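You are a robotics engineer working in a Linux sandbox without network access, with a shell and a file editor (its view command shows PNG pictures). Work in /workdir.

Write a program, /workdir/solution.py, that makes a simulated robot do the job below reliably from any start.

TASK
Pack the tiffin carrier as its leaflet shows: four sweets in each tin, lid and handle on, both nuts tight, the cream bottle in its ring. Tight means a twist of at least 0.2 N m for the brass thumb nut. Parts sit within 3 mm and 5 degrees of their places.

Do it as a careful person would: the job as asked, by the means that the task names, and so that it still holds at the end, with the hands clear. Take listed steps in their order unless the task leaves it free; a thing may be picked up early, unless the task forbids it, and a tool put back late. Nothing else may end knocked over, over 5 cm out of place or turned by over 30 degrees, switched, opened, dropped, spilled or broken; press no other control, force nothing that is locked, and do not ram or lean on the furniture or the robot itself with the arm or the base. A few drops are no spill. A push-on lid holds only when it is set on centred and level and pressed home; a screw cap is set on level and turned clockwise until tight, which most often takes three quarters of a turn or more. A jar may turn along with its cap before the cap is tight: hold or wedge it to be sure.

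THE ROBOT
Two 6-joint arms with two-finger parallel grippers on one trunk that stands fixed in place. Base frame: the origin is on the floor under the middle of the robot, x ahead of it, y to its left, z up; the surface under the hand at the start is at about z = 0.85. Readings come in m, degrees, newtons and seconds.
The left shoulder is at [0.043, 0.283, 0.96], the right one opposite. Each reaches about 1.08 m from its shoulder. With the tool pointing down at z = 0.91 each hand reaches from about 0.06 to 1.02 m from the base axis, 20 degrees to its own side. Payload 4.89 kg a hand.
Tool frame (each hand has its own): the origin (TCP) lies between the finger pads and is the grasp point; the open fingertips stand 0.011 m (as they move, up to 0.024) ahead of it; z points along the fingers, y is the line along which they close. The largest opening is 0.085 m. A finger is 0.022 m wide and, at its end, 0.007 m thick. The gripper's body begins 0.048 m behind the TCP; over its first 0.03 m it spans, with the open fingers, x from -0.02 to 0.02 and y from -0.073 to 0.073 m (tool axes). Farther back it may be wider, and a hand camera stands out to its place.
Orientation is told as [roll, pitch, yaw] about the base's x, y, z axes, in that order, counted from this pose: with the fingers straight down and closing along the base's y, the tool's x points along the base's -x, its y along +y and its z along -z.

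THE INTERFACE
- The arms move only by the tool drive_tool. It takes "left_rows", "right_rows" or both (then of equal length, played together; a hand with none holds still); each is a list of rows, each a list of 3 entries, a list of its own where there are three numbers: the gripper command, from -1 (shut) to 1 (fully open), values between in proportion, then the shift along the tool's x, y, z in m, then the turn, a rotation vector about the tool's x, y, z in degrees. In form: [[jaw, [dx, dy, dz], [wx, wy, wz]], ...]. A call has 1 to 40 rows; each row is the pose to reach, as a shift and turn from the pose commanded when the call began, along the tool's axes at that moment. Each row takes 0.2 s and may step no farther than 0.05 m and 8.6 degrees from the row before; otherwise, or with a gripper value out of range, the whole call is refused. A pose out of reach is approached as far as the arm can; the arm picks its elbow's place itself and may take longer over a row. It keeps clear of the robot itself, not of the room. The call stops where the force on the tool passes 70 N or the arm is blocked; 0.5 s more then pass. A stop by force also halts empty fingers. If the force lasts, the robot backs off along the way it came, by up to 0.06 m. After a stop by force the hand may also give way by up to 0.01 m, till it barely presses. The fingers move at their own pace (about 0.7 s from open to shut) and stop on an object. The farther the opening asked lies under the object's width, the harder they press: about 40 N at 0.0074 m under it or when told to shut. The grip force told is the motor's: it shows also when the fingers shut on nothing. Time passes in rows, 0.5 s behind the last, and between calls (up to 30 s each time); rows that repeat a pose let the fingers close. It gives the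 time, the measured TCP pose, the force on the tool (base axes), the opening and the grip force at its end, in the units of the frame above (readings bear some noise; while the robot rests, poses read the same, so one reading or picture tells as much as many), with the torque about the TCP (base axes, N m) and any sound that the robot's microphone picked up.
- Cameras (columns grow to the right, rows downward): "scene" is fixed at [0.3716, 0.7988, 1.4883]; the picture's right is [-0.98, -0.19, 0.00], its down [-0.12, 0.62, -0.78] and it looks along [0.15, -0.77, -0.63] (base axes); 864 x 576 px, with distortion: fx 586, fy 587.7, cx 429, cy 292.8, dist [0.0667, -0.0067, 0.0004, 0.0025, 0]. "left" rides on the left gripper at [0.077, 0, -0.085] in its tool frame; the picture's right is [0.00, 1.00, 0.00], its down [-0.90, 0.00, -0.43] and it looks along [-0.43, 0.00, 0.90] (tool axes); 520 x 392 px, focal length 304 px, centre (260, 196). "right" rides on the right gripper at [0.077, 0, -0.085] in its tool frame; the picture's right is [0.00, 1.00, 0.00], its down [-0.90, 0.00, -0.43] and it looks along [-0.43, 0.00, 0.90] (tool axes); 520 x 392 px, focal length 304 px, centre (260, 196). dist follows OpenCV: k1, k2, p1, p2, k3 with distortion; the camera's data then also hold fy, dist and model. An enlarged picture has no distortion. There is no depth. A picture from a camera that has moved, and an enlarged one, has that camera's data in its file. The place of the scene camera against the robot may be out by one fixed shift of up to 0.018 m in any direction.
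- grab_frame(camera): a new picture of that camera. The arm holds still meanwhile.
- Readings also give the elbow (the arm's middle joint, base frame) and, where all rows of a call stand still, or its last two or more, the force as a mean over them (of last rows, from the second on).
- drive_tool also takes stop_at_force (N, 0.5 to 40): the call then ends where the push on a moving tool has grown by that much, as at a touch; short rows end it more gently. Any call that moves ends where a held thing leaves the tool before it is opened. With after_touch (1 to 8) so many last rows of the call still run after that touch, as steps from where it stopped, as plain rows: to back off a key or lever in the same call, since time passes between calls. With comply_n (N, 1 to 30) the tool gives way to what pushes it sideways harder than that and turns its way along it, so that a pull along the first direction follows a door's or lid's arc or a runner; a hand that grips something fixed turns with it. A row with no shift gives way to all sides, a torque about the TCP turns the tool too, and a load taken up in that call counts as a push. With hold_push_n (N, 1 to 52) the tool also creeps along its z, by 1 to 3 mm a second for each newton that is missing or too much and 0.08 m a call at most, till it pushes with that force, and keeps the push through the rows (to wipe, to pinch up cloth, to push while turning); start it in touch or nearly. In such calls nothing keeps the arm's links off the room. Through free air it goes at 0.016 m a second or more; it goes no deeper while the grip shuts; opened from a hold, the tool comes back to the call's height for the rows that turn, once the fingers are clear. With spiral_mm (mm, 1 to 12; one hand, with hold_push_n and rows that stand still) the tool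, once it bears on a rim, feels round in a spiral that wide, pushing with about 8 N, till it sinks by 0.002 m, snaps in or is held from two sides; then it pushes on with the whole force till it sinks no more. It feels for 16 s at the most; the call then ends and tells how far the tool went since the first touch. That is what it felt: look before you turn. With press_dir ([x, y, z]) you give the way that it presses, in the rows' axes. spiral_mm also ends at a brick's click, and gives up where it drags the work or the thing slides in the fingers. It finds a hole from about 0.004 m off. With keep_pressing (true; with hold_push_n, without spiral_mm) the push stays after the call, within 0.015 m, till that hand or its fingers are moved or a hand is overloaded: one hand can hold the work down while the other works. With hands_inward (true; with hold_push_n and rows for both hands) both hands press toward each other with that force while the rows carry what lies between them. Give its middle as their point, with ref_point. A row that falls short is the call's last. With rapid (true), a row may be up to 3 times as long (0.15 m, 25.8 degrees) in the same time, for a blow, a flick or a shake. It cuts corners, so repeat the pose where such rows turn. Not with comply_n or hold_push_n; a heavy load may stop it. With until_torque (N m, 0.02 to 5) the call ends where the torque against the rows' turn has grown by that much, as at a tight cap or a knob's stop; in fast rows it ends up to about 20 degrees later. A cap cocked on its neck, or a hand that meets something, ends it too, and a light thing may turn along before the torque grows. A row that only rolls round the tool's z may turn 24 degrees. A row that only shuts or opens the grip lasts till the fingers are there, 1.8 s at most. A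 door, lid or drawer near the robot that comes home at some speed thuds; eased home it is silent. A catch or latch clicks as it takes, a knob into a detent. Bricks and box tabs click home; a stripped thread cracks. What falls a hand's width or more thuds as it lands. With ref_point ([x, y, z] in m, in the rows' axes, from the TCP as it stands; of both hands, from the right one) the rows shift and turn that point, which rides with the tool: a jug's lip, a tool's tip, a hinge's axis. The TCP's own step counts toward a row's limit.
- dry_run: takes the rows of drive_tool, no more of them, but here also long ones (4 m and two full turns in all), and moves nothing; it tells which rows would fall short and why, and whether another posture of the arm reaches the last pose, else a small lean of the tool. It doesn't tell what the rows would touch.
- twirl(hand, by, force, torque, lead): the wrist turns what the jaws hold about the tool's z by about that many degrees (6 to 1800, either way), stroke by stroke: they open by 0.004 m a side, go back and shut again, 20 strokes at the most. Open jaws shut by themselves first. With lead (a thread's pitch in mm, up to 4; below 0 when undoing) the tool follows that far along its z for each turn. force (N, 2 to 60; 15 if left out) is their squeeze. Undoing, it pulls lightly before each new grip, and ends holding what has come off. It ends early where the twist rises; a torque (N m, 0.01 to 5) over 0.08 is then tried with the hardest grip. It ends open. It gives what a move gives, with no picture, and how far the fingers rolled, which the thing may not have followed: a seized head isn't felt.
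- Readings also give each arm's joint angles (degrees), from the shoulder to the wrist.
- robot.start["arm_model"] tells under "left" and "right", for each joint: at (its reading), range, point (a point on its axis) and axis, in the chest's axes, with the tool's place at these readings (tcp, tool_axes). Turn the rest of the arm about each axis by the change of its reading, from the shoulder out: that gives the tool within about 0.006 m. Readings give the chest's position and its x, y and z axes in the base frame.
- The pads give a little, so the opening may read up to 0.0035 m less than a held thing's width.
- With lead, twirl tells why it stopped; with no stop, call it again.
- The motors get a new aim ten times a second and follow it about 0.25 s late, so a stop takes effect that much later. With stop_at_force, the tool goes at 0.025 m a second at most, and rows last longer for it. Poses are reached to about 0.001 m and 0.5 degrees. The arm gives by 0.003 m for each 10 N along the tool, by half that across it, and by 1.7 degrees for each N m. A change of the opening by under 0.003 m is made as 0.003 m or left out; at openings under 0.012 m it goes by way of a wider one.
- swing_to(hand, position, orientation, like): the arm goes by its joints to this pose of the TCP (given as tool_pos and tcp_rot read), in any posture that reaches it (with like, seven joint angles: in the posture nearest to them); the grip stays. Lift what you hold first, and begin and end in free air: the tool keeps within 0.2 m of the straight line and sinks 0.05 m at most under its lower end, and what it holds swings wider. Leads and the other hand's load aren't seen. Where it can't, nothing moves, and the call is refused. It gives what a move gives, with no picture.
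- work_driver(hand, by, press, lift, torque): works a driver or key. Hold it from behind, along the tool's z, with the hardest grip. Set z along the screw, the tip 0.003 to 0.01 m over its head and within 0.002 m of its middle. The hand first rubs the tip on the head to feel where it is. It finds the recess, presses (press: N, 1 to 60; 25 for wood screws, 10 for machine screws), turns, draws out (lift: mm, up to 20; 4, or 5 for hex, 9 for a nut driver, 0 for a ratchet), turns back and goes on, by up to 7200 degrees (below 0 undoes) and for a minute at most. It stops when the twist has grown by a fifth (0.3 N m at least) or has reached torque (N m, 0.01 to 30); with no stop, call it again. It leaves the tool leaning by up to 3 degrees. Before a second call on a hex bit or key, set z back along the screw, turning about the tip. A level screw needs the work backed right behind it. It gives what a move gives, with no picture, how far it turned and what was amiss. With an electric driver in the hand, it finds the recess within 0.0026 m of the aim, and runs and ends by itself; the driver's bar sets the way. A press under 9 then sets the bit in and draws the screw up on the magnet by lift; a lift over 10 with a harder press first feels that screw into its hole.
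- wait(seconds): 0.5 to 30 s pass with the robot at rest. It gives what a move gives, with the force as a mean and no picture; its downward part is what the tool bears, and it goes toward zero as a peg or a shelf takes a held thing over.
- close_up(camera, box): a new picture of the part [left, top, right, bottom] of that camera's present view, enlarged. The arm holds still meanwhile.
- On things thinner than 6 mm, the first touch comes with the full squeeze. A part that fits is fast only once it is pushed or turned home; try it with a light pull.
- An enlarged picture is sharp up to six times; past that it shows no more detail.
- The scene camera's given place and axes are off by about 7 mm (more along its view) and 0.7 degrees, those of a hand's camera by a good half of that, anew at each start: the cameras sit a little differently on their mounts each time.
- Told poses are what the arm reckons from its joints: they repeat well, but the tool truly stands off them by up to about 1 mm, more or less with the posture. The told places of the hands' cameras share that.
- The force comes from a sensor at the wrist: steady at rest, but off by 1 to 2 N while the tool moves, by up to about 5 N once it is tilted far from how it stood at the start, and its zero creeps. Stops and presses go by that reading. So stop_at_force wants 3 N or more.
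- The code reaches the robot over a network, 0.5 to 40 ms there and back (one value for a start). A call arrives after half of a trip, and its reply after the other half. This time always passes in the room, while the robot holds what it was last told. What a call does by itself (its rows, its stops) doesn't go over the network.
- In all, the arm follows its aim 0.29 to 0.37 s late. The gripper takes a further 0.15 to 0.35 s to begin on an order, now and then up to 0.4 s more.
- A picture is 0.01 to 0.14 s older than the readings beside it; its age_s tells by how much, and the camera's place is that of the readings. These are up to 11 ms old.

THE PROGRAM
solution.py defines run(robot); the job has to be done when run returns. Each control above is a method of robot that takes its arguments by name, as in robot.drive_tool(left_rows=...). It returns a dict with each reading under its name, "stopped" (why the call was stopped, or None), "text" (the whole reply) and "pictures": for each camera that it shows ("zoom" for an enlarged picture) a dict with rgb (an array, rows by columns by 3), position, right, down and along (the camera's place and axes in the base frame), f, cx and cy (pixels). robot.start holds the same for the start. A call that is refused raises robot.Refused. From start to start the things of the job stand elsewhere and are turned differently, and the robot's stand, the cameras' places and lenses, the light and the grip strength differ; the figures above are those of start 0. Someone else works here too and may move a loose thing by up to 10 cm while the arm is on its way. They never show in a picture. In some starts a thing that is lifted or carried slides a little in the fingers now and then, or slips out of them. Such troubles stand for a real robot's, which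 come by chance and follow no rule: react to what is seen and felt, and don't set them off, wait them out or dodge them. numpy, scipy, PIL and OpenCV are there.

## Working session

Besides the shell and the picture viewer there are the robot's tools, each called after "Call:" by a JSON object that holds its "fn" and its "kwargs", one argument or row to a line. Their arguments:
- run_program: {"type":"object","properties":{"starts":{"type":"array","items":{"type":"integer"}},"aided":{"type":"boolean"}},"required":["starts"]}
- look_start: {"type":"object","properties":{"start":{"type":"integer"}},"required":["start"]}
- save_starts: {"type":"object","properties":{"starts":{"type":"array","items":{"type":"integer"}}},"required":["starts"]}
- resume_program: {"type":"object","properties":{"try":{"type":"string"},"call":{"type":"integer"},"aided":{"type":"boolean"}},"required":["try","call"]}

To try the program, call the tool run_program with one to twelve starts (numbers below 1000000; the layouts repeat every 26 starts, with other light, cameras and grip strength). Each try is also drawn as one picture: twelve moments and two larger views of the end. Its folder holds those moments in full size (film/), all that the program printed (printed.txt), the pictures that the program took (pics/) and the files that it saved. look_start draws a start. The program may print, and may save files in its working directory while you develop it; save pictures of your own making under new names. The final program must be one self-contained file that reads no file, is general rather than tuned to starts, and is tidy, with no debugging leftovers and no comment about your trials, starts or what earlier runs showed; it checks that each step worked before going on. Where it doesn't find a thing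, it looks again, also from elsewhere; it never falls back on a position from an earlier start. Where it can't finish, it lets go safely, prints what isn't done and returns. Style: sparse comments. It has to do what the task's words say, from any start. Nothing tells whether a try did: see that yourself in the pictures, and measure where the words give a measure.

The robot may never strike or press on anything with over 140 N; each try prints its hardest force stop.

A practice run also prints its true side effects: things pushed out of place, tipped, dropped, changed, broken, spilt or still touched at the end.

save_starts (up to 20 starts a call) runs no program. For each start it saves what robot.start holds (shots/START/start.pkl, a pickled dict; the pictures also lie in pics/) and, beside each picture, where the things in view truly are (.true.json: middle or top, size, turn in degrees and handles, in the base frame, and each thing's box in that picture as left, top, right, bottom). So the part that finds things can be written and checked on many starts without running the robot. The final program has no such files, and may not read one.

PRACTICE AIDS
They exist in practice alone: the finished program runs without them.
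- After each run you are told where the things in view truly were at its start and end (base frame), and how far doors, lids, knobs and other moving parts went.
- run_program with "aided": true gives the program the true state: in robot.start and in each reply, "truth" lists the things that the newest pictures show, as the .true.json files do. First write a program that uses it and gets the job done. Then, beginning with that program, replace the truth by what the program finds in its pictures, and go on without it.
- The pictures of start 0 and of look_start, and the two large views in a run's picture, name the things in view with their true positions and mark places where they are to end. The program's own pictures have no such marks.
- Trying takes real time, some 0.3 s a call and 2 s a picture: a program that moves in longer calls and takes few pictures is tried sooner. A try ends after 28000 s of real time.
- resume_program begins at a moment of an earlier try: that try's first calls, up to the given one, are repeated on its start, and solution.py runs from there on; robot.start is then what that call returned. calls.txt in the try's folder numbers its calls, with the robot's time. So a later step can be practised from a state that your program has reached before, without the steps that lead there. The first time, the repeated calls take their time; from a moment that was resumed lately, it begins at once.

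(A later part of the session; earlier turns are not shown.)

```bash
cd /workdir; cat src/25_parts.py
```

```text
# ---------------------------------------------------------------- parts

def pinch(point, closing, approach, bite, width):
    """The tool pose whose fingertips pass this point by bite when they hold something this wide."""
    return Pose(point + approach * (bite - fingertip(width)), np.column_stack([np.cross(closing, approach), closing, approach]))


class Hold:
    """A way to hold a thing: the tool's pose, the thing's width there and the openings to come in and to grip with."""

    def __init__(self, pose, width, gap, pinched, cost):
        self.pose, self.width, self.cost = pose, width * MM, cost
        self.open, self.shut = (width + gap) * MM, max(width - pinched, 0) * MM


class Kind:
    small = soft = False

    def __init__(self, name, shape, solids):
        self.name, self.shape, self.solids = name, shape, solids
        self.body = np.vstack(solids)
        self.boxes = np.array([np.column_stack([solid.min(0), solid.max(0)]).ravel() for solid in solids])
        self.middle = (self.body.min(0) + self.body.max(0)) / 2
        self.radius = norm(self.body - self.middle).max()


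class Layer(Kind):
    """A part that slides down the rods. It comes to rest with its base at seat; its holes begin at eyelet."""

    def __init__(self, name, shape, solids, seat, eyelet, grips, hue=None):
        super().__init__(name, shape, solids)
        self.seat, self.eyelet, self.grips, self.hue = seat * MM, eyelet * MM, grips, hue

    def holds(self, pose):
        for point, across, bite, width, gap, cost in self.grips:
            for closing in (heading(across), -heading(across)):
                yield Hold(pose @ pinch(vec(*point) * MM, closing, -UP, bite * MM, width * MM), width, gap, 10, cost)


class Small(Kind):
    """A round part with a colour test for each face. Its grips (height, width, bite) are for standing and for lying."""
    small = True

    def __init__(self, name, shape, paints, grips, pinched, steady):
        super().__init__(name, shape, [turned(shape.profile / MM)])
        self.paints, self.grips, self.pinched, self.steady = paints, grips, pinched, steady
        self.soft = shape in (SWEET, PUDDING)

    def squashed(self, direction, width):
        """This kind as it looks between fingers that are this far apart."""
        kind = copy.copy(self)
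        if self.soft:
            kind.shape = copy.copy(self.shape)
            kind.shape.strain = np.eye(3) - np.outer(direction, direction) * np.interp(width / MM, [20, 30.5, 32], [0.42, 0.095, 0])
        return kind

    def holds(self, pose):
        upright, level = pose.tilt < 13, not 13 <= pose.tilt <= 165
        height, width, bite = self.grips[0 if upright else -1]
        point = pose.p + pose.axis * (height * MM - self.shape.height / 2)
        pitches = (0, 15, -15) if upright else range(-45, 46, 5)
        for yaw in range(0, 360, 10) if level else bearing(pose.axis) + vec(90, -90, 75, -75, 105, -105):
            closing = unit(heading(yaw) - (not level) * pose.axis * (pose.axis @ heading(yaw)))
            down = unit(closing * closing[2] - UP)
            for pitch, shallow, aside, gap in itertools.product(pitches, (0, 3), (0, 5), (11, 7)):
                approach = turn(closing * pitch) @ down
                askew = np.degrees(np.arccos(np.clip(-approach @ pose.axis, -1, 1)))
                tool = pinch(point, closing, approach, (bite - shallow) * MM, width * MM)
                tool = tool.shifted(tool.R[:, 0] * np.copysign(aside * MM, tool.R[2, 0] + 1e-6))
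                cost = (askew / 3 + 0.6 * aside) * (8 if upright else 1) + 60 * abs(closing[2]) + 2 * shallow + (11 - gap)
                yield Hold(tool, width, gap, self.pinched, cost)


def metal(hsv):
    return GREY(hsv) | WOOD(hsv)


def gleam(hsv):
    return BRASS(hsv) | (hsv[..., 2] > 0.8)


WALL_GRIPS = [(61 * heading(side * (90 + off)) + 48 * UP, side * (90 + off), 21, 3, 22, abs(off) / 3)
              for side in (1, -1) for off in range(-40, 41, 10)]
TINS = [Layer(f'{colour} tin', TIN, TIN_SOLIDS, 6 + 44 * k, 35, WALL_GRIPS, hue)
        for k, (colour, hue) in enumerate((('green', 88), ('yellow', 44), ('pink', 10)))]
COVER = Layer('lid', LID, LID_SOLIDS, 136.7, 6, [((0, 0, 19.8), off, 8.3, 50, 14, abs(off) / 5) for off in range(-90, 90, 15)])
YOKE = Layer('handle', HANDLE, HANDLE_SOLIDS, 146.2, 0,
             [((x, 0, 51), 90, bite, 16, 18, 19 - bite + abs(x)) for x in (0, 12, -12) for bite in (19, 14, 9)])
BASE = Kind('frame', FRAME, FRAME_SOLIDS)
SWEETS = [Small('coconut pudding', PUDDING, [GREEN, GREEN, GREEN, PALE], [(18, 33, 9)], 3.6, 20),
          Small('golden yolk sweet', SWEET, [WHITE, WHITE, AMBER, AMBER], [(18, 33, 9)], 2.8, 20),
          Small('flower dumpling', SWEET, [GREY, metal, PURPLE, PURPLE], [(18, 33, 9)], 2, 20)]
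THUMB_NUT = Small('thumb nut', NUT, [BRASS, gleam] * 2 + [BRASS] * 3, [(10, 26.5, 6.5), (10, 26.5, 7.5)], 7, 20)
CREAM = Small('cream bottle', BOTTLE, [WHITE, WHITE, WHITE, RED, RED], [(66, 20.5, 9), (40, 30, 11)], 4, 5)
SMALL = SWEETS + [THUMB_NUT, CREAM]


class Thing:
    def __init__(self, kind, pose, score=1.0):
        self.kind, self.pose, self.score = kind, pose, score

    @property
    def middle(self):
        return self.pose(self.kind.middle)

    @property
    def body(self):
        return self.pose(self.kind.body)


def fit_large(shape, start, views, slack, axes=np.eye(3), swing=90):
    """Fits a large part. Only the lugs tell how a tin or the lid is turned, so they are sought up to swing either way."""
    pose, share = fit(shape, start, views, slack, (6, 3, 1.5), axes)
    if shape in (TIN, LID):
        ears, step = (TIN_LUGS, 90) if shape is TIN else (LID_LUGS, 4)
        fits = [(fit(ears, pose.spun(yaw), views, (0.3, 0.3, 0.3, 0.2, 0.2, 2), (3, 1)), yaw)
                for yaw in wrap(np.arange(0, 180, step), 180) if abs(yaw) <= swing]
        (pose, _), _ = max(fits, key=lambda entry: entry[0][1] - 0.03 * (entry[1] != 0))
    return fit(shape, pose, views, (2, 2, 2, 2, 2, 2), (1.5, 0.8)) if share else (pose, share)


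def tin_kind(pose, views):
    """Tells the tins apart by the hue of their outer wall."""
    wall, hues = turned([(59, 20), (59, 32)]), [45.0]
    for view in views:
        facing = (unit(pose.local(view.camera.p) - wall) * unit(wall * LEVEL)).sum(1) > 0.35
        hues.extend(view.sample(view.colours(), view.project(pose(wall[facing & view.sees(pose(wall))])))[:, 0])
    return min(TINS, key=lambda kind: abs(np.median(wrap(np.array(hues) - 60)) + 60 - kind.hue))


def likeness(kind, pose, patches, shifts, blur):
    """How much the pictures look like this small part, by edges and colours, for each shift of its pose."""
    edges, faces = np.zeros((2, len(shifts))), np.zeros((len(kind.paints), 2, len(shifts)))
    for view in patches:
        eye = pose.local(view.camera.p)
        offsets = (view.project(pose.p + shifts) - view.project(pose.p))[:, None]
        points, tangent, _, _, shown = kind.shape.edges(eye)
        pixels = view.project(pose(points[shown]))
        along = doubled(view.project(pose(points[shown] + 1e-4 * tangent[shown])) - pixels)
        if blur not in view.cache:
            field = cv2.GaussianBlur(edge_field(view.cue('any'), 1.0, 0.02), (0, 0), 2 * blur)
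            view.cache[blur] = np.dstack([field * view.clear[..., None], view.clear.astype(np.float32)])
        found = view.sample(view.cache[blur], pixels + offsets)
        edges += (found[..., :2] * along).sum((1, 2)), found[..., 2].sum(1) * 0.7 + 15
        for total, test, points, area in zip(faces, kind.paints, *kind.shape.skin(eye)):
            if test not in view.cache:
                view.cache[test] = np.dstack([test(view.colours()) * view.clear, view.clear]).astype(np.float32)
            if area.any():
                pixels = view.project(pose(points[area > 0]))
                total += (area[area > 0] @ view.sample(view.cache[test], pixels + offsets)).T
    weight = np.sqrt(faces[:, 1]) + 1e-9
    return edges[0] / edges[1] * (faces[:, 0] / weight).sum(0) / weight.sum(0)


def lattice(reach, first=vec(1, 0, 0), second=vec(0, 1, 0)):
    steps = np.arange(-reach, reach + 1e-6, 2 * MM)
    return np.array([a * first + b * second for a in steps for b in steps])


def best_guess(kind, guesses, views, shifts, axes=np.eye(3)):
    """Of the guesses (pose, odds, slack) at a small part, each tried at all shifts, the one that fits the views best."""
    middle = guesses[0][0].p
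    patches = [view.patch(middle, kind.radius + abs(shifts).max() + 14 * MM) for view in views]
    if not any((kind.paints[-2](view.colours()) * view.clear).sum() > 20 for view in patches):
        return Thing(kind, guesses[0][0], 0)
    ranked, found = [], []
    for pose, odds, slack in guesses:
        score = likeness(kind, pose, patches, shifts, 1.0)
        ranked.append((odds * score.max(), pose.shifted(shifts[score.argmax()]), odds, slack))
    ranked.sort(key=lambda entry: -entry[0])
    tried = collections.Counter()
    for score, guess, odds, slack in ranked:
        tried[round(guess.tilt)] += 1
        if not found or score > 0.65 * ranked[0][0] and tried[round(guess.tilt)] <= 2:
            pose, _ = fit(kind.shape, guess, patches, slack, (2.5, 1.5), axes)
            found.append(Thing(kind, pose, odds * likeness(kind, pose, patches, np.zeros((1, 3)), 0.5)[0]))
    return max(found, key=lambda thing: thing.score)


def identify(spot, views, stances, kinds=SMALL, reach=10 * MM):
    """The small part, and its pose, that best explains what the views show near a spot."""
    found, stances = [], list(stances)
    for kind in kinds:
        guesses = [(Pose([*spot[:2], ground + kind.shape.depth(axis)], turn(lean_of(axis))),
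                    odds * (0.75 if kind.soft and axis[2] < -0.5 else 1),
                    (2, 2, 0.7, 0.5, 0.5, 0.5) if odds == 1 else (2, 2, 1.5, 8, 8, 8)) for axis, ground, odds in stances]
        found.append(best_guess(kind, guesses, views, lattice(reach)))
    return max(found, key=lambda thing: thing.score)


def topped(sweet, views):
    """Whether the middle of a sweet's top is coloured. This tells it from an empty ring on a steel floor."""
    top = sweet.pose(lattice(2 * MM) + UP * sweet.kind.shape.height / 2)
    return all(np.median(view.sample(view.colours(), view.project(top))[:, 1]) > 0.24 for view in views)
```

Call:
{"fn": "run_program", "kwargs": {
  "starts": [102,103,104,105,106,107,113,114]
}}

```text
start 102: the program ran to its end; ended at 2083 s after 1238 calls; force stops 0; side effects: none; picture: runs/029_start102/film.png
truly, at the start (base frame, m): tiffin frame middle [0.591, -0.07, 0.945], turned -90.0 degrees; green tiffin tin middle [0.642, 0.323, 0.882], turned 156.0 degrees; coconut pudding middle [0.567, -0.413, 0.868], turned 90.0 degrees; coconut pudding middle [0.567, -0.347, 0.868], turned 107.0 degrees; coconut pudding middle [0.567, -0.281, 0.868], turned 124.0 degrees; coconut pudding middle [0.583, -0.212, 0.868], turned 53.0 degrees; yellow tiffin tin middle [0.62, 0.105, 0.882], turned 0.0 degrees; golden yolk sweet middle [0.627, -0.427, 0.871], turned -54.0 degrees; golden yolk sweet middle [0.631, -0.347, 0.871], turned 107.0 degrees; golden yolk sweet middle [0.653, -0.277, 0.871], turned -175.0 degrees; golden yolk sweet middle [0.656, -0.194, 0.871], turned 21.0 degrees; pink tiffin tin middle [0.458, -0.385, 0.882], turned -90.0 degrees; flower dumpling middle [0.505, -0.269, 0.871], turned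 -83.0 degrees; flower dumpling middle [0.771, -0.36, 0.863], turned 47.0 degrees; flower dumpling middle [0.74, -0.277, 0.863], turned -18.0 degrees; flower dumpling middle [0.711, -0.184, 0.871], turned -76.0 degrees
truly, at the end (base frame, m): tiffin frame middle [0.59, -0.071, 0.945], turned -94.0 degrees; green tiffin tin middle [0.614, -0.073, 0.888], turned 87.0 degrees; yellow tiffin tin middle [0.613, -0.073, 0.932], turned 86.0 degrees; pink tiffin tin middle [0.614, -0.073, 0.976], turned 86.0 degrees; blue tiffin lid middle [0.613, -0.073, 1.004], turned 86.0 degrees; tiffin handle middle [0.613, -0.073, 1.033], turned -94.0 degrees; little cream bottle middle [0.521, -0.068, 0.901], turned 54.0 degrees; brass thumb nut middle [0.618, 0.002, 1.03], turned -27.0 degrees; brass thumb nut middle [0.609, -0.148, 1.03], turned 12.0 degrees; empty cookie can middle [0.67, 0.49, 0.9], turned 90.0 degrees; full cookie can middle [0.67, 0.6, 0.9], turned 90.0 degrees; cookie can lid middle [0.665, 0.385, 0.852], turned 90.0 degrees; wafer rolls bag middle [0.72, -0.539, 0.863]
Looking again: the nuts are not tight
The carrier is packed.

start 103: the program ran to its end; ended at 1774 s after 1312 calls; force stops 0; side effects: none; picture: runs/029_start103/film.png
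truly, at the start (base frame, m): tiffin frame middle [0.64, 0.023, 0.945], turned -90.0 degrees; green tiffin tin middle [0.746, 0.394, 0.882], turned 69.0 degrees; coconut pudding middle [0.611, -0.163, 0.868], turned -10.0 degrees; coconut pudding middle [0.542, -0.169, 0.868], turned 62.0 degrees; coconut pudding middle [0.53, -0.112, 0.868], turned -70.0 degrees; coconut pudding middle [0.606, -0.272, 0.868], turned -10.0 degrees; yellow tiffin tin middle [0.669, 0.198, 0.882], turned 0.0 degrees; golden yolk sweet middle [0.755, -0.361, 0.871], turned 65.0 degrees; golden yolk sweet middle [0.679, -0.254, 0.871], turned 107.0 degrees; golden yolk sweet middle [0.758, -0.132, 0.871], turned 150.0 degrees; golden yolk sweet middle [0.68, -0.122, 0.871], turned 141.0 degrees; pink tiffin tin middle [0.506, -0.292, 0.882], turned -90.0 degrees; flower dumpling middle [0.621, -0.375, 0.871], turned -63.0 degrees; flower dumpling middle [0.743, -0.254, 0.871], turned 107.0 degrees; flower dumpling middle [0.789, -0.051, 0.863], turned -13.0 degrees; flower dumpling middle [0.75, -0.192, 0.871], turned 92.0 degrees
truly, at the end (base frame, m): tiffin frame middle [0.639, 0.023, 0.945], turned -91.0 degrees; green tiffin tin middle [0.663, 0.022, 0.888], turned -91.0 degrees; yellow tiffin tin middle [0.662, 0.022, 0.932], turned -91.0 degrees; pink tiffin tin middle [0.663, 0.022, 0.976], turned 89.0 degrees; blue tiffin lid middle [0.663, 0.022, 1.004], turned -91.0 degrees; tiffin handle middle [0.662, 0.022, 1.033], turned -92.0 degrees; little cream bottle middle [0.57, 0.024, 0.901], turned -95.0 degrees; brass thumb nut middle [0.664, 0.097, 1.03], turned 147.0 degrees; brass thumb nut middle [0.661, -0.053, 1.03], turned -21.0 degrees; empty cookie can middle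 [0.72, 0.59, 0.9], turned 90.0 degrees; cookie can lid middle [0.715, 0.478, 0.852], turned 90.0 degrees; cookie can lid middle [0.72, 0.7, 0.952], turned 90.0 degrees
Looking again: the yellow tin is no longer there
Looking again: the left arm did not arrive (stopped in row 5 (left hand): the held thing left the tool; the commanded pose is now the measured one)
Looking again: the right arm did not arrive (stopped in row 5 (right hand): the held thing left the tool; the commanded pose is now the measured one)
The carrier is packed.

start 104: the program ran to its end; ended at 1790 s after 1254 calls; force stops 0; side effects: pinto tako3 broken; picture: runs/029_start104/film.png
truly, at the start (base frame, m): tiffin frame middle [0.641, -0.02, 0.945], turned -90.0 degrees; green tiffin tin middle [0.745, 0.326, 0.882], turned -3.0 degrees; coconut pudding middle [0.753, -0.393, 0.868], turned 162.0 degrees; coconut pudding middle [0.627, -0.43, 0.864], turned 136.0 degrees; coconut pudding middle [0.558, -0.153, 0.868], turned 10.0 degrees; coconut pudding middle [0.433, -0.014, 0.865], turned -98.0 degrees; yellow tiffin tin middle [0.67, 0.155, 0.882], turned 0.0 degrees; golden yolk sweet middle [0.681, -0.363, 0.871], turned 90.0 degrees; golden yolk sweet middle [0.656, -0.291, 0.871], turned -108.0 degrees; golden yolk sweet middle [0.784, -0.245, 0.867], turned -84.0 degrees; golden yolk sweet middle [0.686, -0.214, 0.871], turned 31.0 degrees; pink tiffin tin middle [0.495, -0.359, 0.882], turned 90.0 degrees; flower dumpling middle [0.578, -0.233, 0.871], turned -159.0 degrees; flower dumpling middle [0.728, -0.278, 0.871], turned 89.0 degrees; flower dumpling middle [0.788, -0.104, 0.863], turned -104.0 degrees; flower dumpling middle [0.745, -0.165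, 0.871], turned 141.0 degrees
truly, at the end (base frame, m): tiffin frame middle [0.639, -0.021, 0.945], turned -100.0 degrees; green tiffin tin middle [0.663, -0.025, 0.888], turned -99.0 degrees; yellow tiffin tin middle [0.663, -0.024, 0.932], turned 80.0 degrees; pink tiffin tin middle [0.663, -0.025, 0.976], turned -100.0 degrees; blue tiffin lid middle [0.662, -0.025, 1.004], turned -99.0 degrees; tiffin handle middle [0.662, -0.025, 1.033], turned -100.0 degrees; little cream bottle middle [0.572, -0.01, 0.901], turned -123.0 degrees; brass thumb nut middle [0.65, -0.099, 1.03], turned 3.0 degrees; brass thumb nut middle [0.675, 0.049, 1.03], turned 22.0 degrees; empty cookie can middle [0.72, 0.54, 0.9], turned 90.0 degrees; cookie can lid middle [0.715, 0.435, 0.852], turned 90.0 degrees; cashew cookie middle [0.72, 0.65, 0.893], turned 90.0 degrees
Looking again: the coconut pudding has slipped
Looking again: the carrier is not where it was
The carrier is packed.

start 105: the program ran to its end; ended at 1745 s after 1078 calls; force stops 0; side effects: none; picture: runs/029_start105/film.png
truly, at the start (base frame, m): tiffin frame middle [0.541, -0.02, 0.945], turned -90.0 degrees; green tiffin tin middle [0.633, 0.378, 0.882], turned 12.0 degrees; coconut pudding middle [0.626, -0.362, 0.868], turned -100.0 degrees; coconut pudding middle [0.506, -0.223, 0.868], turned 75.0 degrees; coconut pudding middle [0.448, -0.149, 0.868], turned 141.0 degrees; coconut pudding middle [0.517, -0.165, 0.868], turned 141.0 degrees; yellow tiffin tin middle [0.57, 0.155, 0.882], turned 0.0 degrees; golden yolk sweet middle [0.546, -0.449, 0.865], turned 4.0 degrees; golden yolk sweet middle [0.581, -0.297, 0.871], turned 107.0 degrees; golden yolk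 sweet middle [0.581, -0.231, 0.871], turned 124.0 degrees; golden yolk sweet middle [0.581, -0.165, 0.871], turned 141.0 degrees; pink tiffin tin middle [0.368, -0.321, 0.882], turned 87.0 degrees; flower dumpling middle [0.476, -0.308, 0.871], turned 96.0 degrees; flower dumpling middle [0.71, -0.294, 0.863], turned -78.0 degrees; flower dumpling middle [0.682, -0.231, 0.867], turned 150.0 degrees; flower dumpling middle [0.689, -0.139, 0.865], turned -112.0 degrees
truly, at the end (base frame, m): tiffin frame middle [0.539, -0.018, 0.945], turned -91.0 degrees; green tiffin tin middle [0.563, -0.018, 0.888], turned 89.0 degrees; yellow tiffin tin middle [0.563, -0.018, 0.932], turned -91.0 degrees; pink tiffin tin middle [0.563, -0.019, 0.976], turned -91.0 degrees; blue tiffin lid middle [0.562, -0.018, 1.004], turned -92.0 degrees; tiffin handle middle [0.563, -0.018, 1.033], turned -91.0 degrees; little cream bottle middle [0.471, -0.017, 0.901], turned -122.0 degrees; brass thumb nut middle [0.564, 0.057, 1.03], turned 56.0 degrees; brass thumb nut middle [0.561, -0.093, 1.03], turned -121.0 degrees; empty cookie can middle [0.62, 0.54, 0.9], turned 90.0 degrees; cookie can lid middle [0.615, 0.435, 0.852], turned 90.0 degrees; cashew cookie middle [0.62, 0.65, 0.893], turned 90.0 degrees; full cookie can middle [0.62, 0.65, 0.9], turned 90.0 degrees; cashew cookie middle [0.62, 0.65, 0.884], turned 90.0 degrees; wafer rolls bag middle [0.67, -0.489, 0.863]; cashew cookie middle [0.62, 0.65, 0.875], turned 90.0 degrees
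The carrier is packed.

start 106: the program ran to its end; ended at 1604 s after 1039 calls; force stops 0; side effects: none; picture: runs/029_start106/film.png
truly, at the start (base frame, m): tiffin frame middle [0.541, -0.12, 0.945], turned -90.0 degrees; green tiffin tin middle [0.591, 0.225, 0.882], turned -95.0 degrees; coconut pudding middle [0.525, -0.448, 0.868], turned 7.0 degrees; coconut pudding middle [0.443, -0.512, 0.868], turned 74.0 degrees; coconut pudding middle [0.524, -0.239, 0.868], turned -102.0 degrees; coconut pudding middle [0.328, -0.078, 0.864], turned -98.0 degrees; yellow tiffin tin middle [0.57, 0.055, 0.882], turned 0.0 degrees; golden yolk sweet middle [0.518, -0.379, 0.871], turned -95.0 degrees; golden yolk sweet middle [0.581, -0.397, 0.871], turned 107.0 degrees; golden yolk sweet middle [0.699, -0.195, 0.865], turned -89.0 degrees; golden yolk sweet middle [0.581, -0.265, 0.871], turned 141.0 degrees; pink tiffin tin middle [0.389, -0.404, 0.882], turned -5.0 degrees; flower dumpling middle [0.543, -0.532, 0.867], turned -83.0 degrees; flower dumpling middle [0.698, -0.4, 0.863], turned -148.0 degrees; flower dumpling middle [0.596, -0.342, 0.871], turned -109.0 degrees; flower dumpling middle [0.645, -0.265, 0.871], turned 141.0 degrees
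truly, at the end (base frame, m): tiffin frame middle [0.54, -0.12, 0.945], turned -92.0 degrees; green tiffin tin middle [0.565, -0.121, 0.888], turned -92.0 degrees; coconut pudding middle [0.539, -0.145, 0.882], turned -58.0 degrees; yellow tiffin tin middle [0.564, -0.12, 0.932], turned 88.0 degrees; pink tiffin tin middle [0.564, -0.121, 0.976], turned 88.0 degrees; blue tiffin lid middle [0.564, -0.121, 1.004], turned 88.0 degrees; tiffin handle middle [0.564, -0.121, 1.033], turned -92.0 degrees; little cream bottle middle [0.471, -0.117, 0.901], turned -86.0 degrees; brass thumb nut middle [0.567, -0.046, 1.03], turned -169.0 degrees; brass thumb nut middle [0.561, -0.196, 1.03], turned 26.0 degrees; cookie can lid middle [0.62, 0.55, 0.952], turned 90.0 degrees; empty cookie can middle [0.62, 0.44, 0.9], turned 90.0 degrees; cashew cookie middle [0.62, 0.55, 0.893], turned 90.0 degrees; full cookie can middle [0.62, 0.55, 0.9], turned 90.0 degrees; cashew cookie middle [0.62, 0.55, 0.884], turned 90.0 degrees; cashew cookie middle [0.62, 0.55, 0.875], turned 90.0 degrees
The carrier is packed.

start 107: the program ran to its end; ended at 1644 s after 1081 calls; force stops 0; side effects: none; picture: runs/029_start107/film.png
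truly, at the start (base frame, m): tiffin frame middle [0.691, -0.02, 0.945], turned -90.0 degrees; green tiffin tin middle [0.795, 0.352, 0.882], turned -48.0 degrees; coconut pudding middle [0.675, -0.308, 0.868], turned 161.0 degrees; coconut pudding middle [0.607, -0.216, 0.868], turned 9.0 degrees; coconut pudding middle [0.481, -0.185, 0.865], turned -26.0 degrees; coconut pudding middle [0.644, -0.144, 0.868], turned 13.0 degrees; yellow tiffin tin middle [0.72, 0.155, 0.882], turned 0.0 degrees; golden yolk sweet middle [0.731, -0.363, 0.871], turned 90.0 degrees; golden yolk sweet middle [0.864, -0.313, 0.863], turned 52.0 degrees; golden yolk sweet middle [0.715, -0.248, 0.871], turned 169.0 degrees; golden yolk sweet middle [0.731, -0.165, 0.871], turned 141.0 degrees; pink tiffin tin middle [0.514, -0.405, 0.882], turned -80.0 degrees; flower dumpling middle [0.795, -0.363, 0.871], turned 90.0 degrees; flower dumpling middle [0.795, -0.297, 0.871], turned 107.0 degrees; flower dumpling middle [0.807, -0.179, 0.871], turned 115.0 degrees; flower dumpling middle [0.843, -0.12, 0.865], turned 98.0 degrees
truly, at the end (base frame, m): tiffin frame middle [0.69, -0.018, 0.945], turned -91.0 degrees; green tiffin tin middle [0.714, -0.018, 0.888], turned -91.0 degrees; yellow tiffin tin middle [0.715, -0.017, 0.932], turned 89.0 degrees; pink tiffin tin middle [0.715, -0.018, 0.976], turned 90.0 degrees; blue tiffin lid middle [0.715, -0.018, 1.004], turned -91.0 degrees; tiffin handle middle [0.714, -0.019, 1.033], turned -91.0 degrees; little cream bottle middle [0.623, -0.017, 0.901], turned -122.0 degrees; brass thumb nut middle [0.714, -0.093, 1.03], turned 166.0 degrees; brass thumb nut middle [0.715, 0.057, 1.03], turned -81.0 degrees
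The carrier is packed.

start 113: the program ran to its end; ended at 2169 s after 1655 calls; force stops 0; side effects: none; picture: runs/029_start113/film.png
truly, at the start (base frame, m): tiffin frame middle [0.691, -0.12, 0.945], turned -90.0 degrees; green tiffin tin middle [0.809, 0.239, 0.882], turned -20.0 degrees; coconut pudding middle [0.514, -0.368, 0.868], turned 162.0 degrees; coconut pudding middle [0.817, -0.475, 0.868], turned 96.0 degrees; coconut pudding middle [0.569, -0.069, 0.868], turned 72.0 degrees; coconut pudding middle [0.642, -0.248, 0.868], turned 161.0 degrees; yellow tiffin tin middle [0.72, 0.055, 0.882], turned 0.0 degrees; golden yolk sweet middle [0.461, -0.255, 0.865], turned -67.0 degrees; golden yolk sweet middle [0.731, -0.397, 0.871], turned 107.0 degrees; golden yolk sweet middle [0.704, -0.239, 0.871], turned -171.0 degrees; golden yolk sweet middle [0.779, -0.252, 0.871], turned 154.0 degrees; pink tiffin tin middle [0.527, -0.503, 0.882], turned 112.0 degrees; flower dumpling middle [0.761, -0.463, 0.871], turned -122.0 degrees; flower dumpling middle [0.866, -0.418, 0.863], turned 14.0 degrees; flower dumpling middle [0.833, -0.326, 0.867], turned -95.0 degrees; flower dumpling middle [0.844, -0.276, 0.863], turned 0.0 degrees
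truly, at the end (base frame, m): tiffin frame middle [0.691, -0.12, 0.945], turned -94.0 degrees; green tiffin tin middle [0.716, -0.123, 0.888], turned -94.0 degrees; yellow tiffin tin middle [0.715, -0.122, 0.932], turned 86.0 degrees; pink tiffin tin middle [0.715, -0.122, 0.976], turned -94.0 degrees; flower dumpling middle [0.689, -0.145, 0.973], turned -101.0 degrees; blue tiffin lid middle [0.716, -0.122, 1.004], turned 86.0 degrees; tiffin handle middle [0.715, -0.122, 1.033], turned -94.0 degrees; little cream bottle middle [0.623, -0.115, 0.901], turned 22.0 degrees; brass thumb nut middle [0.709, -0.197, 1.03], turned -142.0 degrees; brass thumb nut middle [0.721, -0.047, 1.03], turned 26.0 degrees; cookie can lid middle [0.77, 0.55, 0.952], turned 90.0 degrees
Looking again: the right arm did not arrive (stopped in row 1 (right hand): the held thing left the tool; the commanded pose is now the measured one)
Looking again: the flower dumpling has slipped
Looking again: the next part was not found where it can be taken
Looking again: the next part was not found where it can be taken
Looking again: the flower dumpling has slipped
The carrier is packed.

start 114: the program ran to its end; ended at 1998 s after 1338 calls; force stops 0; side effects: none; picture: runs/029_start114/film.png
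truly, at the start (base frame, m): tiffin frame middle [0.591, -0.02, 0.945], turned -90.0 degrees; green tiffin tin middle [0.692, 0.336, 0.882], turned -106.0 degrees; coconut pudding middle [0.567, -0.363, 0.868], turned 90.0 degrees; coconut pudding middle [0.559, -0.308, 0.868], turned 40.0 degrees; coconut pudding middle [0.392, 0.004, 0.868], turned 125.0 degrees; coconut pudding middle [0.567, -0.165, 0.868], turned 141.0 degrees; yellow tiffin tin middle [0.62, 0.155, 0.882], turned 0.0 degrees; golden yolk sweet middle [0.603, -0.433, 0.867], turned 168.0 degrees; golden yolk sweet middle [0.631, -0.297, 0.871], turned 107.0 degrees; golden yolk sweet middle [0.642, -0.233, 0.871], turned 33.0 degrees; golden yolk sweet middle [0.651, -0.15, 0.871], turned 108.0 degrees; pink tiffin tin middle [0.416, -0.339, 0.882], turned -73.0 degrees; flower dumpling middle [0.676, -0.378, 0.871], turned 54.0 degrees; flower dumpling middle [0.695, -0.297, 0.871], turned 107.0 degrees; flower dumpling middle [0.74, -0.184, 0.865], turned -63.0 degrees; flower dumpling middle [0.739, -0.126, 0.863], turned -88.0 degrees
truly, at the end (base frame, m): tiffin frame middle [0.596, -0.012, 0.945], turned -92.0 degrees; green tiffin tin middle [0.62, -0.012, 0.888], turned 89.0 degrees; yellow tiffin tin middle [0.62, -0.011, 0.932], turned -92.0 degrees; pink tiffin tin middle [0.62, -0.012, 0.976], turned 89.0 degrees; blue tiffin lid middle [0.621, -0.012, 1.004], turned -92.0 degrees; tiffin handle middle [0.621, -0.012, 1.033], turned -92.0 degrees; little cream bottle middle [0.528, -0.011, 0.901], turned -38.0 degrees; brass thumb nut middle [0.622, 0.063, 1.03], turned 8.0 degrees; brass thumb nut middle [0.618, -0.087, 1.03], turned 141.0 degrees; cookie can lid middle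 [0.67, 0.65, 0.952], turned 90.0 degrees; empty cookie can middle [0.67, 0.54, 0.9], turned 90.0 degrees; cookie can lid middle [0.665, 0.435, 0.852], turned 90.0 degrees; full cookie can middle [0.67, 0.65, 0.9], turned 90.0 degrees; cashew cookie middle [0.67, 0.65, 0.884], turned 90.0 degrees; cashew cookie middle [0.67, 0.65, 0.875], turned 90.0 degrees; wafer rolls bag middle [0.719, -0.489, 0.863]
Looking again: the thumb nut has slipped
Looking again: the nut is not on its rod
The carrier is packed.
```

```bash
cd /workdir; for s in 102 103 104 105 106 107 113 114; do echo "== $s"; grep -E "NOTE|TROUBLE|twirl|trouble in" runs/029_start$s/log.txt | cut -c1-210; done
```

```text
== 102
[707 821] NOTE offset [0.3 1.5 0. ]
[710 841] feel_for_hole NOTE z 1050.4 cpu 0.1
[711 907] twirl 1700 0.1 rolled 1070.0 strokes 7 None []
[712 959] twirl 630.0 0.1 rolled 630.0 strokes 5 None []
[750 1071] twirl 1700 0.1 rolled 1040.0 strokes 7 None []
[751 1123] twirl 660.0 0.1 rolled 660.0 strokes 5 None []
[769 1192] twirl 900 0.1 rolled 474.0 strokes 5 the twist at the wrist rose to the torque asked for []
[787 1264] twirl 900 0.1 rolled 389.0 strokes 5 the twist at the wrist rose to the torque asked for []
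[808 1307] twirl 900 0.28 rolled 8.0 strokes 2 the twist at the wrist rose to the torque asked for []
[827 1364] twirl 900 0.28 rolled 131.0 strokes 4 the twist at the wrist rose to the torque asked for []
[848 1438] twirl 900 0.28 rolled 185.0 strokes 6 the twist at the wrist rose to the torque asked for []
[867 1495] twirl 900 0.28 rolled 131.0 strokes 4 the twist at the wrist rose to the torque asked for []
[887 1586] twirl 900 0.28 rolled 460.0 strokes 8 the twist at the wrist rose to the torque asked for []
[907 1634] twirl 900 0.28 rolled 44.0 strokes 2 the twist at the wrist rose to the torque asked for []
[919 1648] TROUBLE -> the nuts are not tight
[1027 1726] twirl 900 0.1 rolled 14.0 strokes 2 the twist at the wrist rose to the torque asked for []
[1047 1769] twirl 900 0.1 rolled 0.0 strokes 2 the twist at the wrist rose to the torque asked for []
[1068 1812] twirl 900 0.28 rolled 8.0 strokes 2 the twist at the wrist rose to the torque asked for []
[1087 1858] twirl 900 0.28 rolled 43.0 strokes 2 the twist at the wrist rose to the torque asked for []
[1108 1902] twirl 900 0.28 rolled 16.0 strokes 2 the twist at the wrist rose to the torque asked for []
[1188 2008] NOTE torque 1 [0.16, 0.15, 0.15, 0.16, 0.17, 0.17, 0.19, 0.19, 0.17, 0.12, 0.14, 0.13, 0.1, 0.11, 0.1] sq 21.8
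[1226 2063] NOTE torque -1 [0.14, 0.11, 0.12, 0.09, 0.1, 0.09, 0.07, 0.09, 0.09, 0.13, 0.16, 0.22, 0.29, 0.28, 0.24] sq 19.5
[1238 2083] NOTE The carrier is packed.
== 103
[291 308] TROUBLE -> the yellow tin is no longer there
[398 383] TROUBLE -> the left arm did not arrive (stopped in row 5 (left hand): the held thing left the tool; the commanded pose is now the measured one)
[594 569] TROUBLE -> the right arm did not arrive (stopped in row 5 (right hand): the held thing left the tool; the commanded pose is now the measured one)
[596 575] trouble in regard_load the golden yolk sweet has slipped
[1009 1001] NOTE offset [ 0.6 -1.4  0. ]
[1012 1009] feel_for_hole NOTE z 1052.4 cpu 0.0
[1013 1075] twirl 1700 0.1 rolled 1010.0 strokes 7 None []
[1014 1126] twirl 690.0 0.1 rolled 690.0 strokes 5 None []
[1091 1289] twirl 1700 0.1 rolled 1080.0 strokes 7 None []
[1092 1340] twirl 620.0 0.1 rolled 620.0 strokes 5 None []
[1111 1403] twirl 900 0.1 rolled 436.0 strokes 5 the twist at the wrist rose to the torque asked for []
[1130 1474] twirl 900 0.1 rolled 371.0 strokes 5 the twist at the wrist rose to the torque asked for []
[1151 1518] twirl 900 0.28 rolled 8.0 strokes 2 the twist at the wrist rose to the torque asked for []
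[1171 1566] twirl 900 0.28 rolled 64.0 strokes 2 the twist at the wrist rose to the torque asked for []
[1191 1608] twirl 900 0.28 rolled 9.0 strokes 2 the twist at the wrist rose to the torque asked for []
[1261 1699] NOTE torque 1 [0.13, 0.13, 0.06, 0.14, 0.07, 0.12, 0.13, 0.2, 0.27, 0.34] sq 30.8
[1298 1754] NOTE torque -1 [0.15, 0.14, 0.1, 0.12, 0.14, 0.13, 0.13, 0.13, 0.13, 0.13, 0.13, 0.21, 0.26, 0.25, 0.24] sq 30.4
[1312 1774] NOTE The carrier is packed.
== 104
[311 339] trouble in regard_load the coconut pudding has slipped
[311 339] TROUBLE -> the coconut pudding has slipped
[313 342] trouble in regard_load the coconut pudding has slipped
[873 958] NOTE offset [-0.2 -1.5  0. ]
[876 978] feel_for_hole NOTE z 1050.8 cpu 0.0
[877 1042] twirl 1700 0.1 rolled 1010.0 strokes 7 None []
[878 1093] twirl 690.0 0.1 rolled 690.0 strokes 5 None []
[888 1104] TROUBLE -> the carrier is not where it was
[1046 1241] feel_for_hole NOTE z 1051.6 cpu 0.0
[1047 1303] twirl 1700 0.1 rolled 851.0 strokes 7 None []
[1048 1365] twirl 849.0 0.1 rolled 849.0 strokes 6 None []
[1067 1434] twirl 900 0.1 rolled 456.0 strokes 5 the twist at the wrist rose to the torque asked for []
[1085 1505] twirl 900 0.1 rolled 387.0 strokes 5 the twist at the wrist rose to the torque asked for []
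[1106 1551] twirl 900 0.28 rolled 46.0 strokes 2 the twist at the wrist rose to the torque asked for []
[1124 1596] twirl 900 0.28 rolled 46.0 strokes 2 the twist at the wrist rose to the torque asked for []
[1144 1637] twirl 900 0.28 rolled 0.0 strokes 2 the twist at the wrist rose to the torque asked for []
[1215 1730] NOTE torque 1 [0.26, 0.3, 0.3, 0.28, 0.26, 0.29, 0.29, 0.31, 0.33] sq 34.1
[1242 1772] NOTE torque -1 [0.17, 0.25, 0.18, 0.24, 0.34] sq 34.7
[1254 1790] NOTE The carrier is packed.
== 105
[614 752] trouble in regard_load the flower dumpling has slipped
[787 965] NOTE offset [-0.7  1.3  0. ]
[790 1034] twirl 1700 0.1 rolled 1010.0 strokes 7 None []
[791 1087] twirl 690.0 0.1 rolled 690.0 strokes 5 None []
[863 1244] twirl 1700 0.1 rolled 1090.0 strokes 7 None []
[864 1296] twirl 610.0 0.1 rolled 610.0 strokes 5 None []
[881 1370] twirl 900 0.1 rolled 481.0 strokes 6 the twist at the wrist rose to the torque asked for []
[900 1434] twirl 900 0.1 rolled 354.0 strokes 4 the twist at the wrist rose to the torque asked for []
[919 1480] twirl 900 0.28 rolled 0.0 strokes 2 the twist at the wrist rose to the torque asked for []
[938 1538] twirl 900 0.28 rolled 150.0 strokes 4 the twist at the wrist rose to the torque asked for []
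[957 1582] twirl 900 0.28 rolled 0.0 strokes 2 the twist at the wrist rose to the torque asked for []
[1030 1670] NOTE torque 1 [0.1, 0.15, 0.21, 0.29, 0.36] sq 25.0
[1066 1726] NOTE torque -1 [0.2, 0.17, 0.18, 0.16, 0.13, 0.11, 0.13, 0.11, 0.12, 0.12, 0.09, 0.11, 0.06, 0.06, 0.1] sq 30.6
[1078 1746] NOTE The carrier is packed.
== 106
[773 879] NOTE offset [-0.8  1.3  0. ]
[776 885] feel_for_hole NOTE z 1053.0 cpu 0.0
[777 950] twirl 1700 0.1 rolled 1070.0 strokes 7 None []
[778 1000] twirl 630.0 0.1 rolled 630.0 strokes 5 None []
[834 1105] twirl 1700 0.1 rolled 1040.0 strokes 7 None []
[835 1156] twirl 660.0 0.1 rolled 660.0 strokes 5 None []
[853 1229] twirl 900 0.1 rolled 492.0 strokes 6 the twist at the wrist rose to the torque asked for []
[872 1311] twirl 900 0.1 rolled 392.0 strokes 7 the twist at the wrist rose to the torque asked for []
[892 1356] twirl 900 0.28 rolled 0.0 strokes 2 the twist at the wrist rose to the torque asked for []
[912 1414] twirl 900 0.28 rolled 151.0 strokes 4 the twist at the wrist rose to the torque asked for []
[932 1456] twirl 900 0.28 rolled 1.0 strokes 2 the twist at the wrist rose to the torque asked for []
[1000 1545] NOTE torque 1 [0.05, 0.07, 0.08, 0.11, 0.14, 0.24, 0.26, 0.37] sq 31.7
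[1027 1586] NOTE torque -1 [0.2, 0.24, 0.25, 0.33] sq 31.8
[1039 1604] NOTE The carrier is packed.
== 107
[614 662] trouble in regard_load the flower dumpling has slipped
[796 910] NOTE offset [-0.1  1.5  0. ]
[799 917] feel_for_hole NOTE z 1051.1 cpu 0.0
[800 983] twirl 1700 0.1 rolled 1020.0 strokes 7 None []
[801 1036] twirl 680.0 0.1 rolled 680.0 strokes 5 None []
[843 1147] twirl 1700 0.1 rolled 1090.0 strokes 7 None []
[844 1197] twirl 610.0 0.1 rolled 610.0 strokes 5 None []
[864 1262] twirl 900 0.1 rolled 496.0 strokes 5 the twist at the wrist rose to the torque asked for []
[885 1334] twirl 900 0.1 rolled 407.0 strokes 5 the twist at the wrist rose to the torque asked for []
[906 1377] twirl 900 0.28 rolled 8.0 strokes 2 the twist at the wrist rose to the torque asked for []
[928 1426] twirl 900 0.28 rolled 64.0 strokes 2 the twist at the wrist rose to the torque asked for []
[948 1469] twirl 900 0.28 rolled 8.0 strokes 2 the twist at the wrist rose to the torque asked for []
[1028 1569] NOTE torque 1 [0.13, 0.11, 0.1, 0.08, 0.11, 0.1, 0.1, 0.12, 0.11, 0.09, 0.18, 0.17, 0.15, 0.22, 0.23] sq 20.3
[1067 1625] NOTE torque -1 [0.11, 0.09, 0.13, 0.14, 0.17, 0.22, 0.23, 0.28, 0.31, 0.28, 0.31, 0.27, 0.29, 0.29, 0.27] sq 22.6
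[1081 1644] NOTE The carrier is packed.
== 113
[215 197] TROUBLE -> the right arm did not arrive (stopped in row 1 (right hand): the held thing left the tool; the commanded pose is now the measured one)
[750 773] trouble in regard_load the flower dumpling has slipped
[750 773] TROUBLE -> the flower dumpling has slipped
[752 776] trouble in regard_load the flower dumpling has slipped
[860 865] trouble in seek the next part was not found where it can be taken
[860 865] TROUBLE -> the next part was not found where it can be taken
[966 947] trouble in seek the next part was not found where it can be taken
[966 947] TROUBLE -> the next part was not found where it can be taken
[1072 1018] trouble in regard_load the flower dumpling has slipped
[1072 1018] TROUBLE -> the flower dumpling has slipped
[1300 1235] NOTE offset [1.4 0.5 0. ]
[1303 1242] feel_for_hole NOTE z 1051.9 cpu 0.0
[1304 1307] twirl 1700 0.1 rolled 1040.0 strokes 7 None []
[1305 1358] twirl 660.0 0.1 rolled 660.0 strokes 5 None []
[1366 1500] twirl 1700 0.1 rolled 1080.0 strokes 7 None []
[1367 1550] twirl 620.0 0.1 rolled 620.0 strokes 5 None []
[1385 1628] twirl 900 0.1 rolled 629.0 strokes 6 the twist at the wrist rose to the torque asked for []
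[1405 1698] twirl 900 0.1 rolled 399.0 strokes 5 the twist at the wrist rose to the torque asked for []
[1426 1742] twirl 900 0.28 rolled 36.0 strokes 2 the twist at the wrist rose to the torque asked for []
[1445 1799] twirl 900 0.28 rolled 142.0 strokes 4 the twist at the wrist rose to the torque asked for []
[1467 1843] twirl 900 0.28 rolled 36.0 strokes 2 the twist at the wrist rose to the torque asked for []
[1487 1910] twirl 900 0.28 rolled 143.0 strokes 5 the twist at the wrist rose to the torque asked for []
[1509 1954] twirl 900 0.28 rolled 45.0 strokes 2 the twist at the wrist rose to the torque asked for []
[1529 1998] twirl 900 0.28 rolled 1.0 strokes 2 the twist at the wrist rose to the torque asked for []
[1605 2095] NOTE torque 1 [0.13, 0.19, 0.21, 0.22, 0.26, 0.29, 0.29, 0.22, 0.26, 0.28, 0.23, 0.24, 0.2, 0.18, 0.21] sq 25.2
[1643 2149] NOTE torque -1 [0.17, 0.14, 0.16, 0.09, 0.15, 0.11, 0.18, 0.08, 0.14, 0.09, 0.12, 0.1, 0.07, 0.03, 0.05] sq 28.5
[1655 2168] NOTE The carrier is packed.
== 114
[606 725] trouble in regard_load the flower dumpling has slipped
[759 927] trouble in regard_load the thumb nut has slipped
[759 927] TROUBLE -> the thumb nut has slipped
[884 1002] NOTE offset [1.3 0.7 0. ]
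[887 1022] feel_for_hole NOTE z 1050.6 cpu 0.1
[888 1089] twirl 1700 0.1 rolled 1090.0 strokes 7 None []
[889 1142] twirl 610.0 0.1 rolled 610.0 strokes 5 None []
[927 1205] feel_for_hole NOTE z 1056.0 cpu 0.0
[928 1227] twirl 1700 0.1 rolled 120.0 strokes 2 the grip shut on nothing []
[937 1236] TROUBLE -> the nut is not on its rod
[1094 1428] twirl 1700 0.1 rolled 1030.0 strokes 7 None []
[1095 1480] twirl 670.0 0.1 rolled 670.0 strokes 5 None []
[1112 1548] twirl 900 0.1 rolled 485.0 strokes 5 the twist at the wrist rose to the torque asked for []
[1131 1620] twirl 900 0.1 rolled 408.0 strokes 5 the twist at the wrist rose to the torque asked for []
[1151 1666] twirl 900 0.28 rolled 40.0 strokes 2 the twist at the wrist rose to the torque asked for []
[1170 1715] twirl 900 0.28 rolled 65.0 strokes 2 the twist at the wrist rose to the torque asked for []
[1190 1774] twirl 900 0.28 rolled 151.0 strokes 4 the twist at the wrist rose to the torque asked for []
[1209 1818] twirl 900 0.28 rolled 16.0 strokes 2 the twist at the wrist rose to the torque asked for []
[1289 1922] NOTE torque 1 [0.14, 0.11, 0.14, 0.11, 0.08, 0.13, 0.13, 0.14, 0.12, 0.09, 0.12, 0.12, 0.15, 0.15, 0.2] sq 23.0
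[1326 1978] NOTE torque -1 [0.18, 0.2, 0.11, 0.18, 0.12, 0.14, 0.13, 0.11, 0.08, 0.07, 0.08, 0.05, 0.06, 0.01, 0.03] sq 26.3
[1338 1998] NOTE The carrier is packed.
```

```bash
cd /workdir; Q=1 python3 dev/lg.py 029_start104 140 460 | cut -c1-200
```

```text
 i0.96 l(746,326 t0) g4.0/31.8 T6.9 L[0.3 0.3 0.7]t0.1 0.95
223/210s coconu: icoc.70 r(628,-430 t25) g30.0/1.1 .65 .70 .72 ASIDE
272/281s coconu: icoc.70 r(434,-14 t30) g30.0/1.4 .64 .66 .62 ASIDE
295/315s coconu: icoc.71 l(530,59 t0) .65 .00
   311 TROUBLE -> the coconut pudding has slipped
     .00 ASIDE
   405 survey coc 58 | gol 60/23 51 47 46 | flo 62 59 57 43 | thu 62 31/87 | cre 67 21/88 20/88 20/86 | yel 100 | pin 100 | lid 100 | han 100
435/433s yellow: i0.97 l(671,155 t0) g4.0/31.5
```

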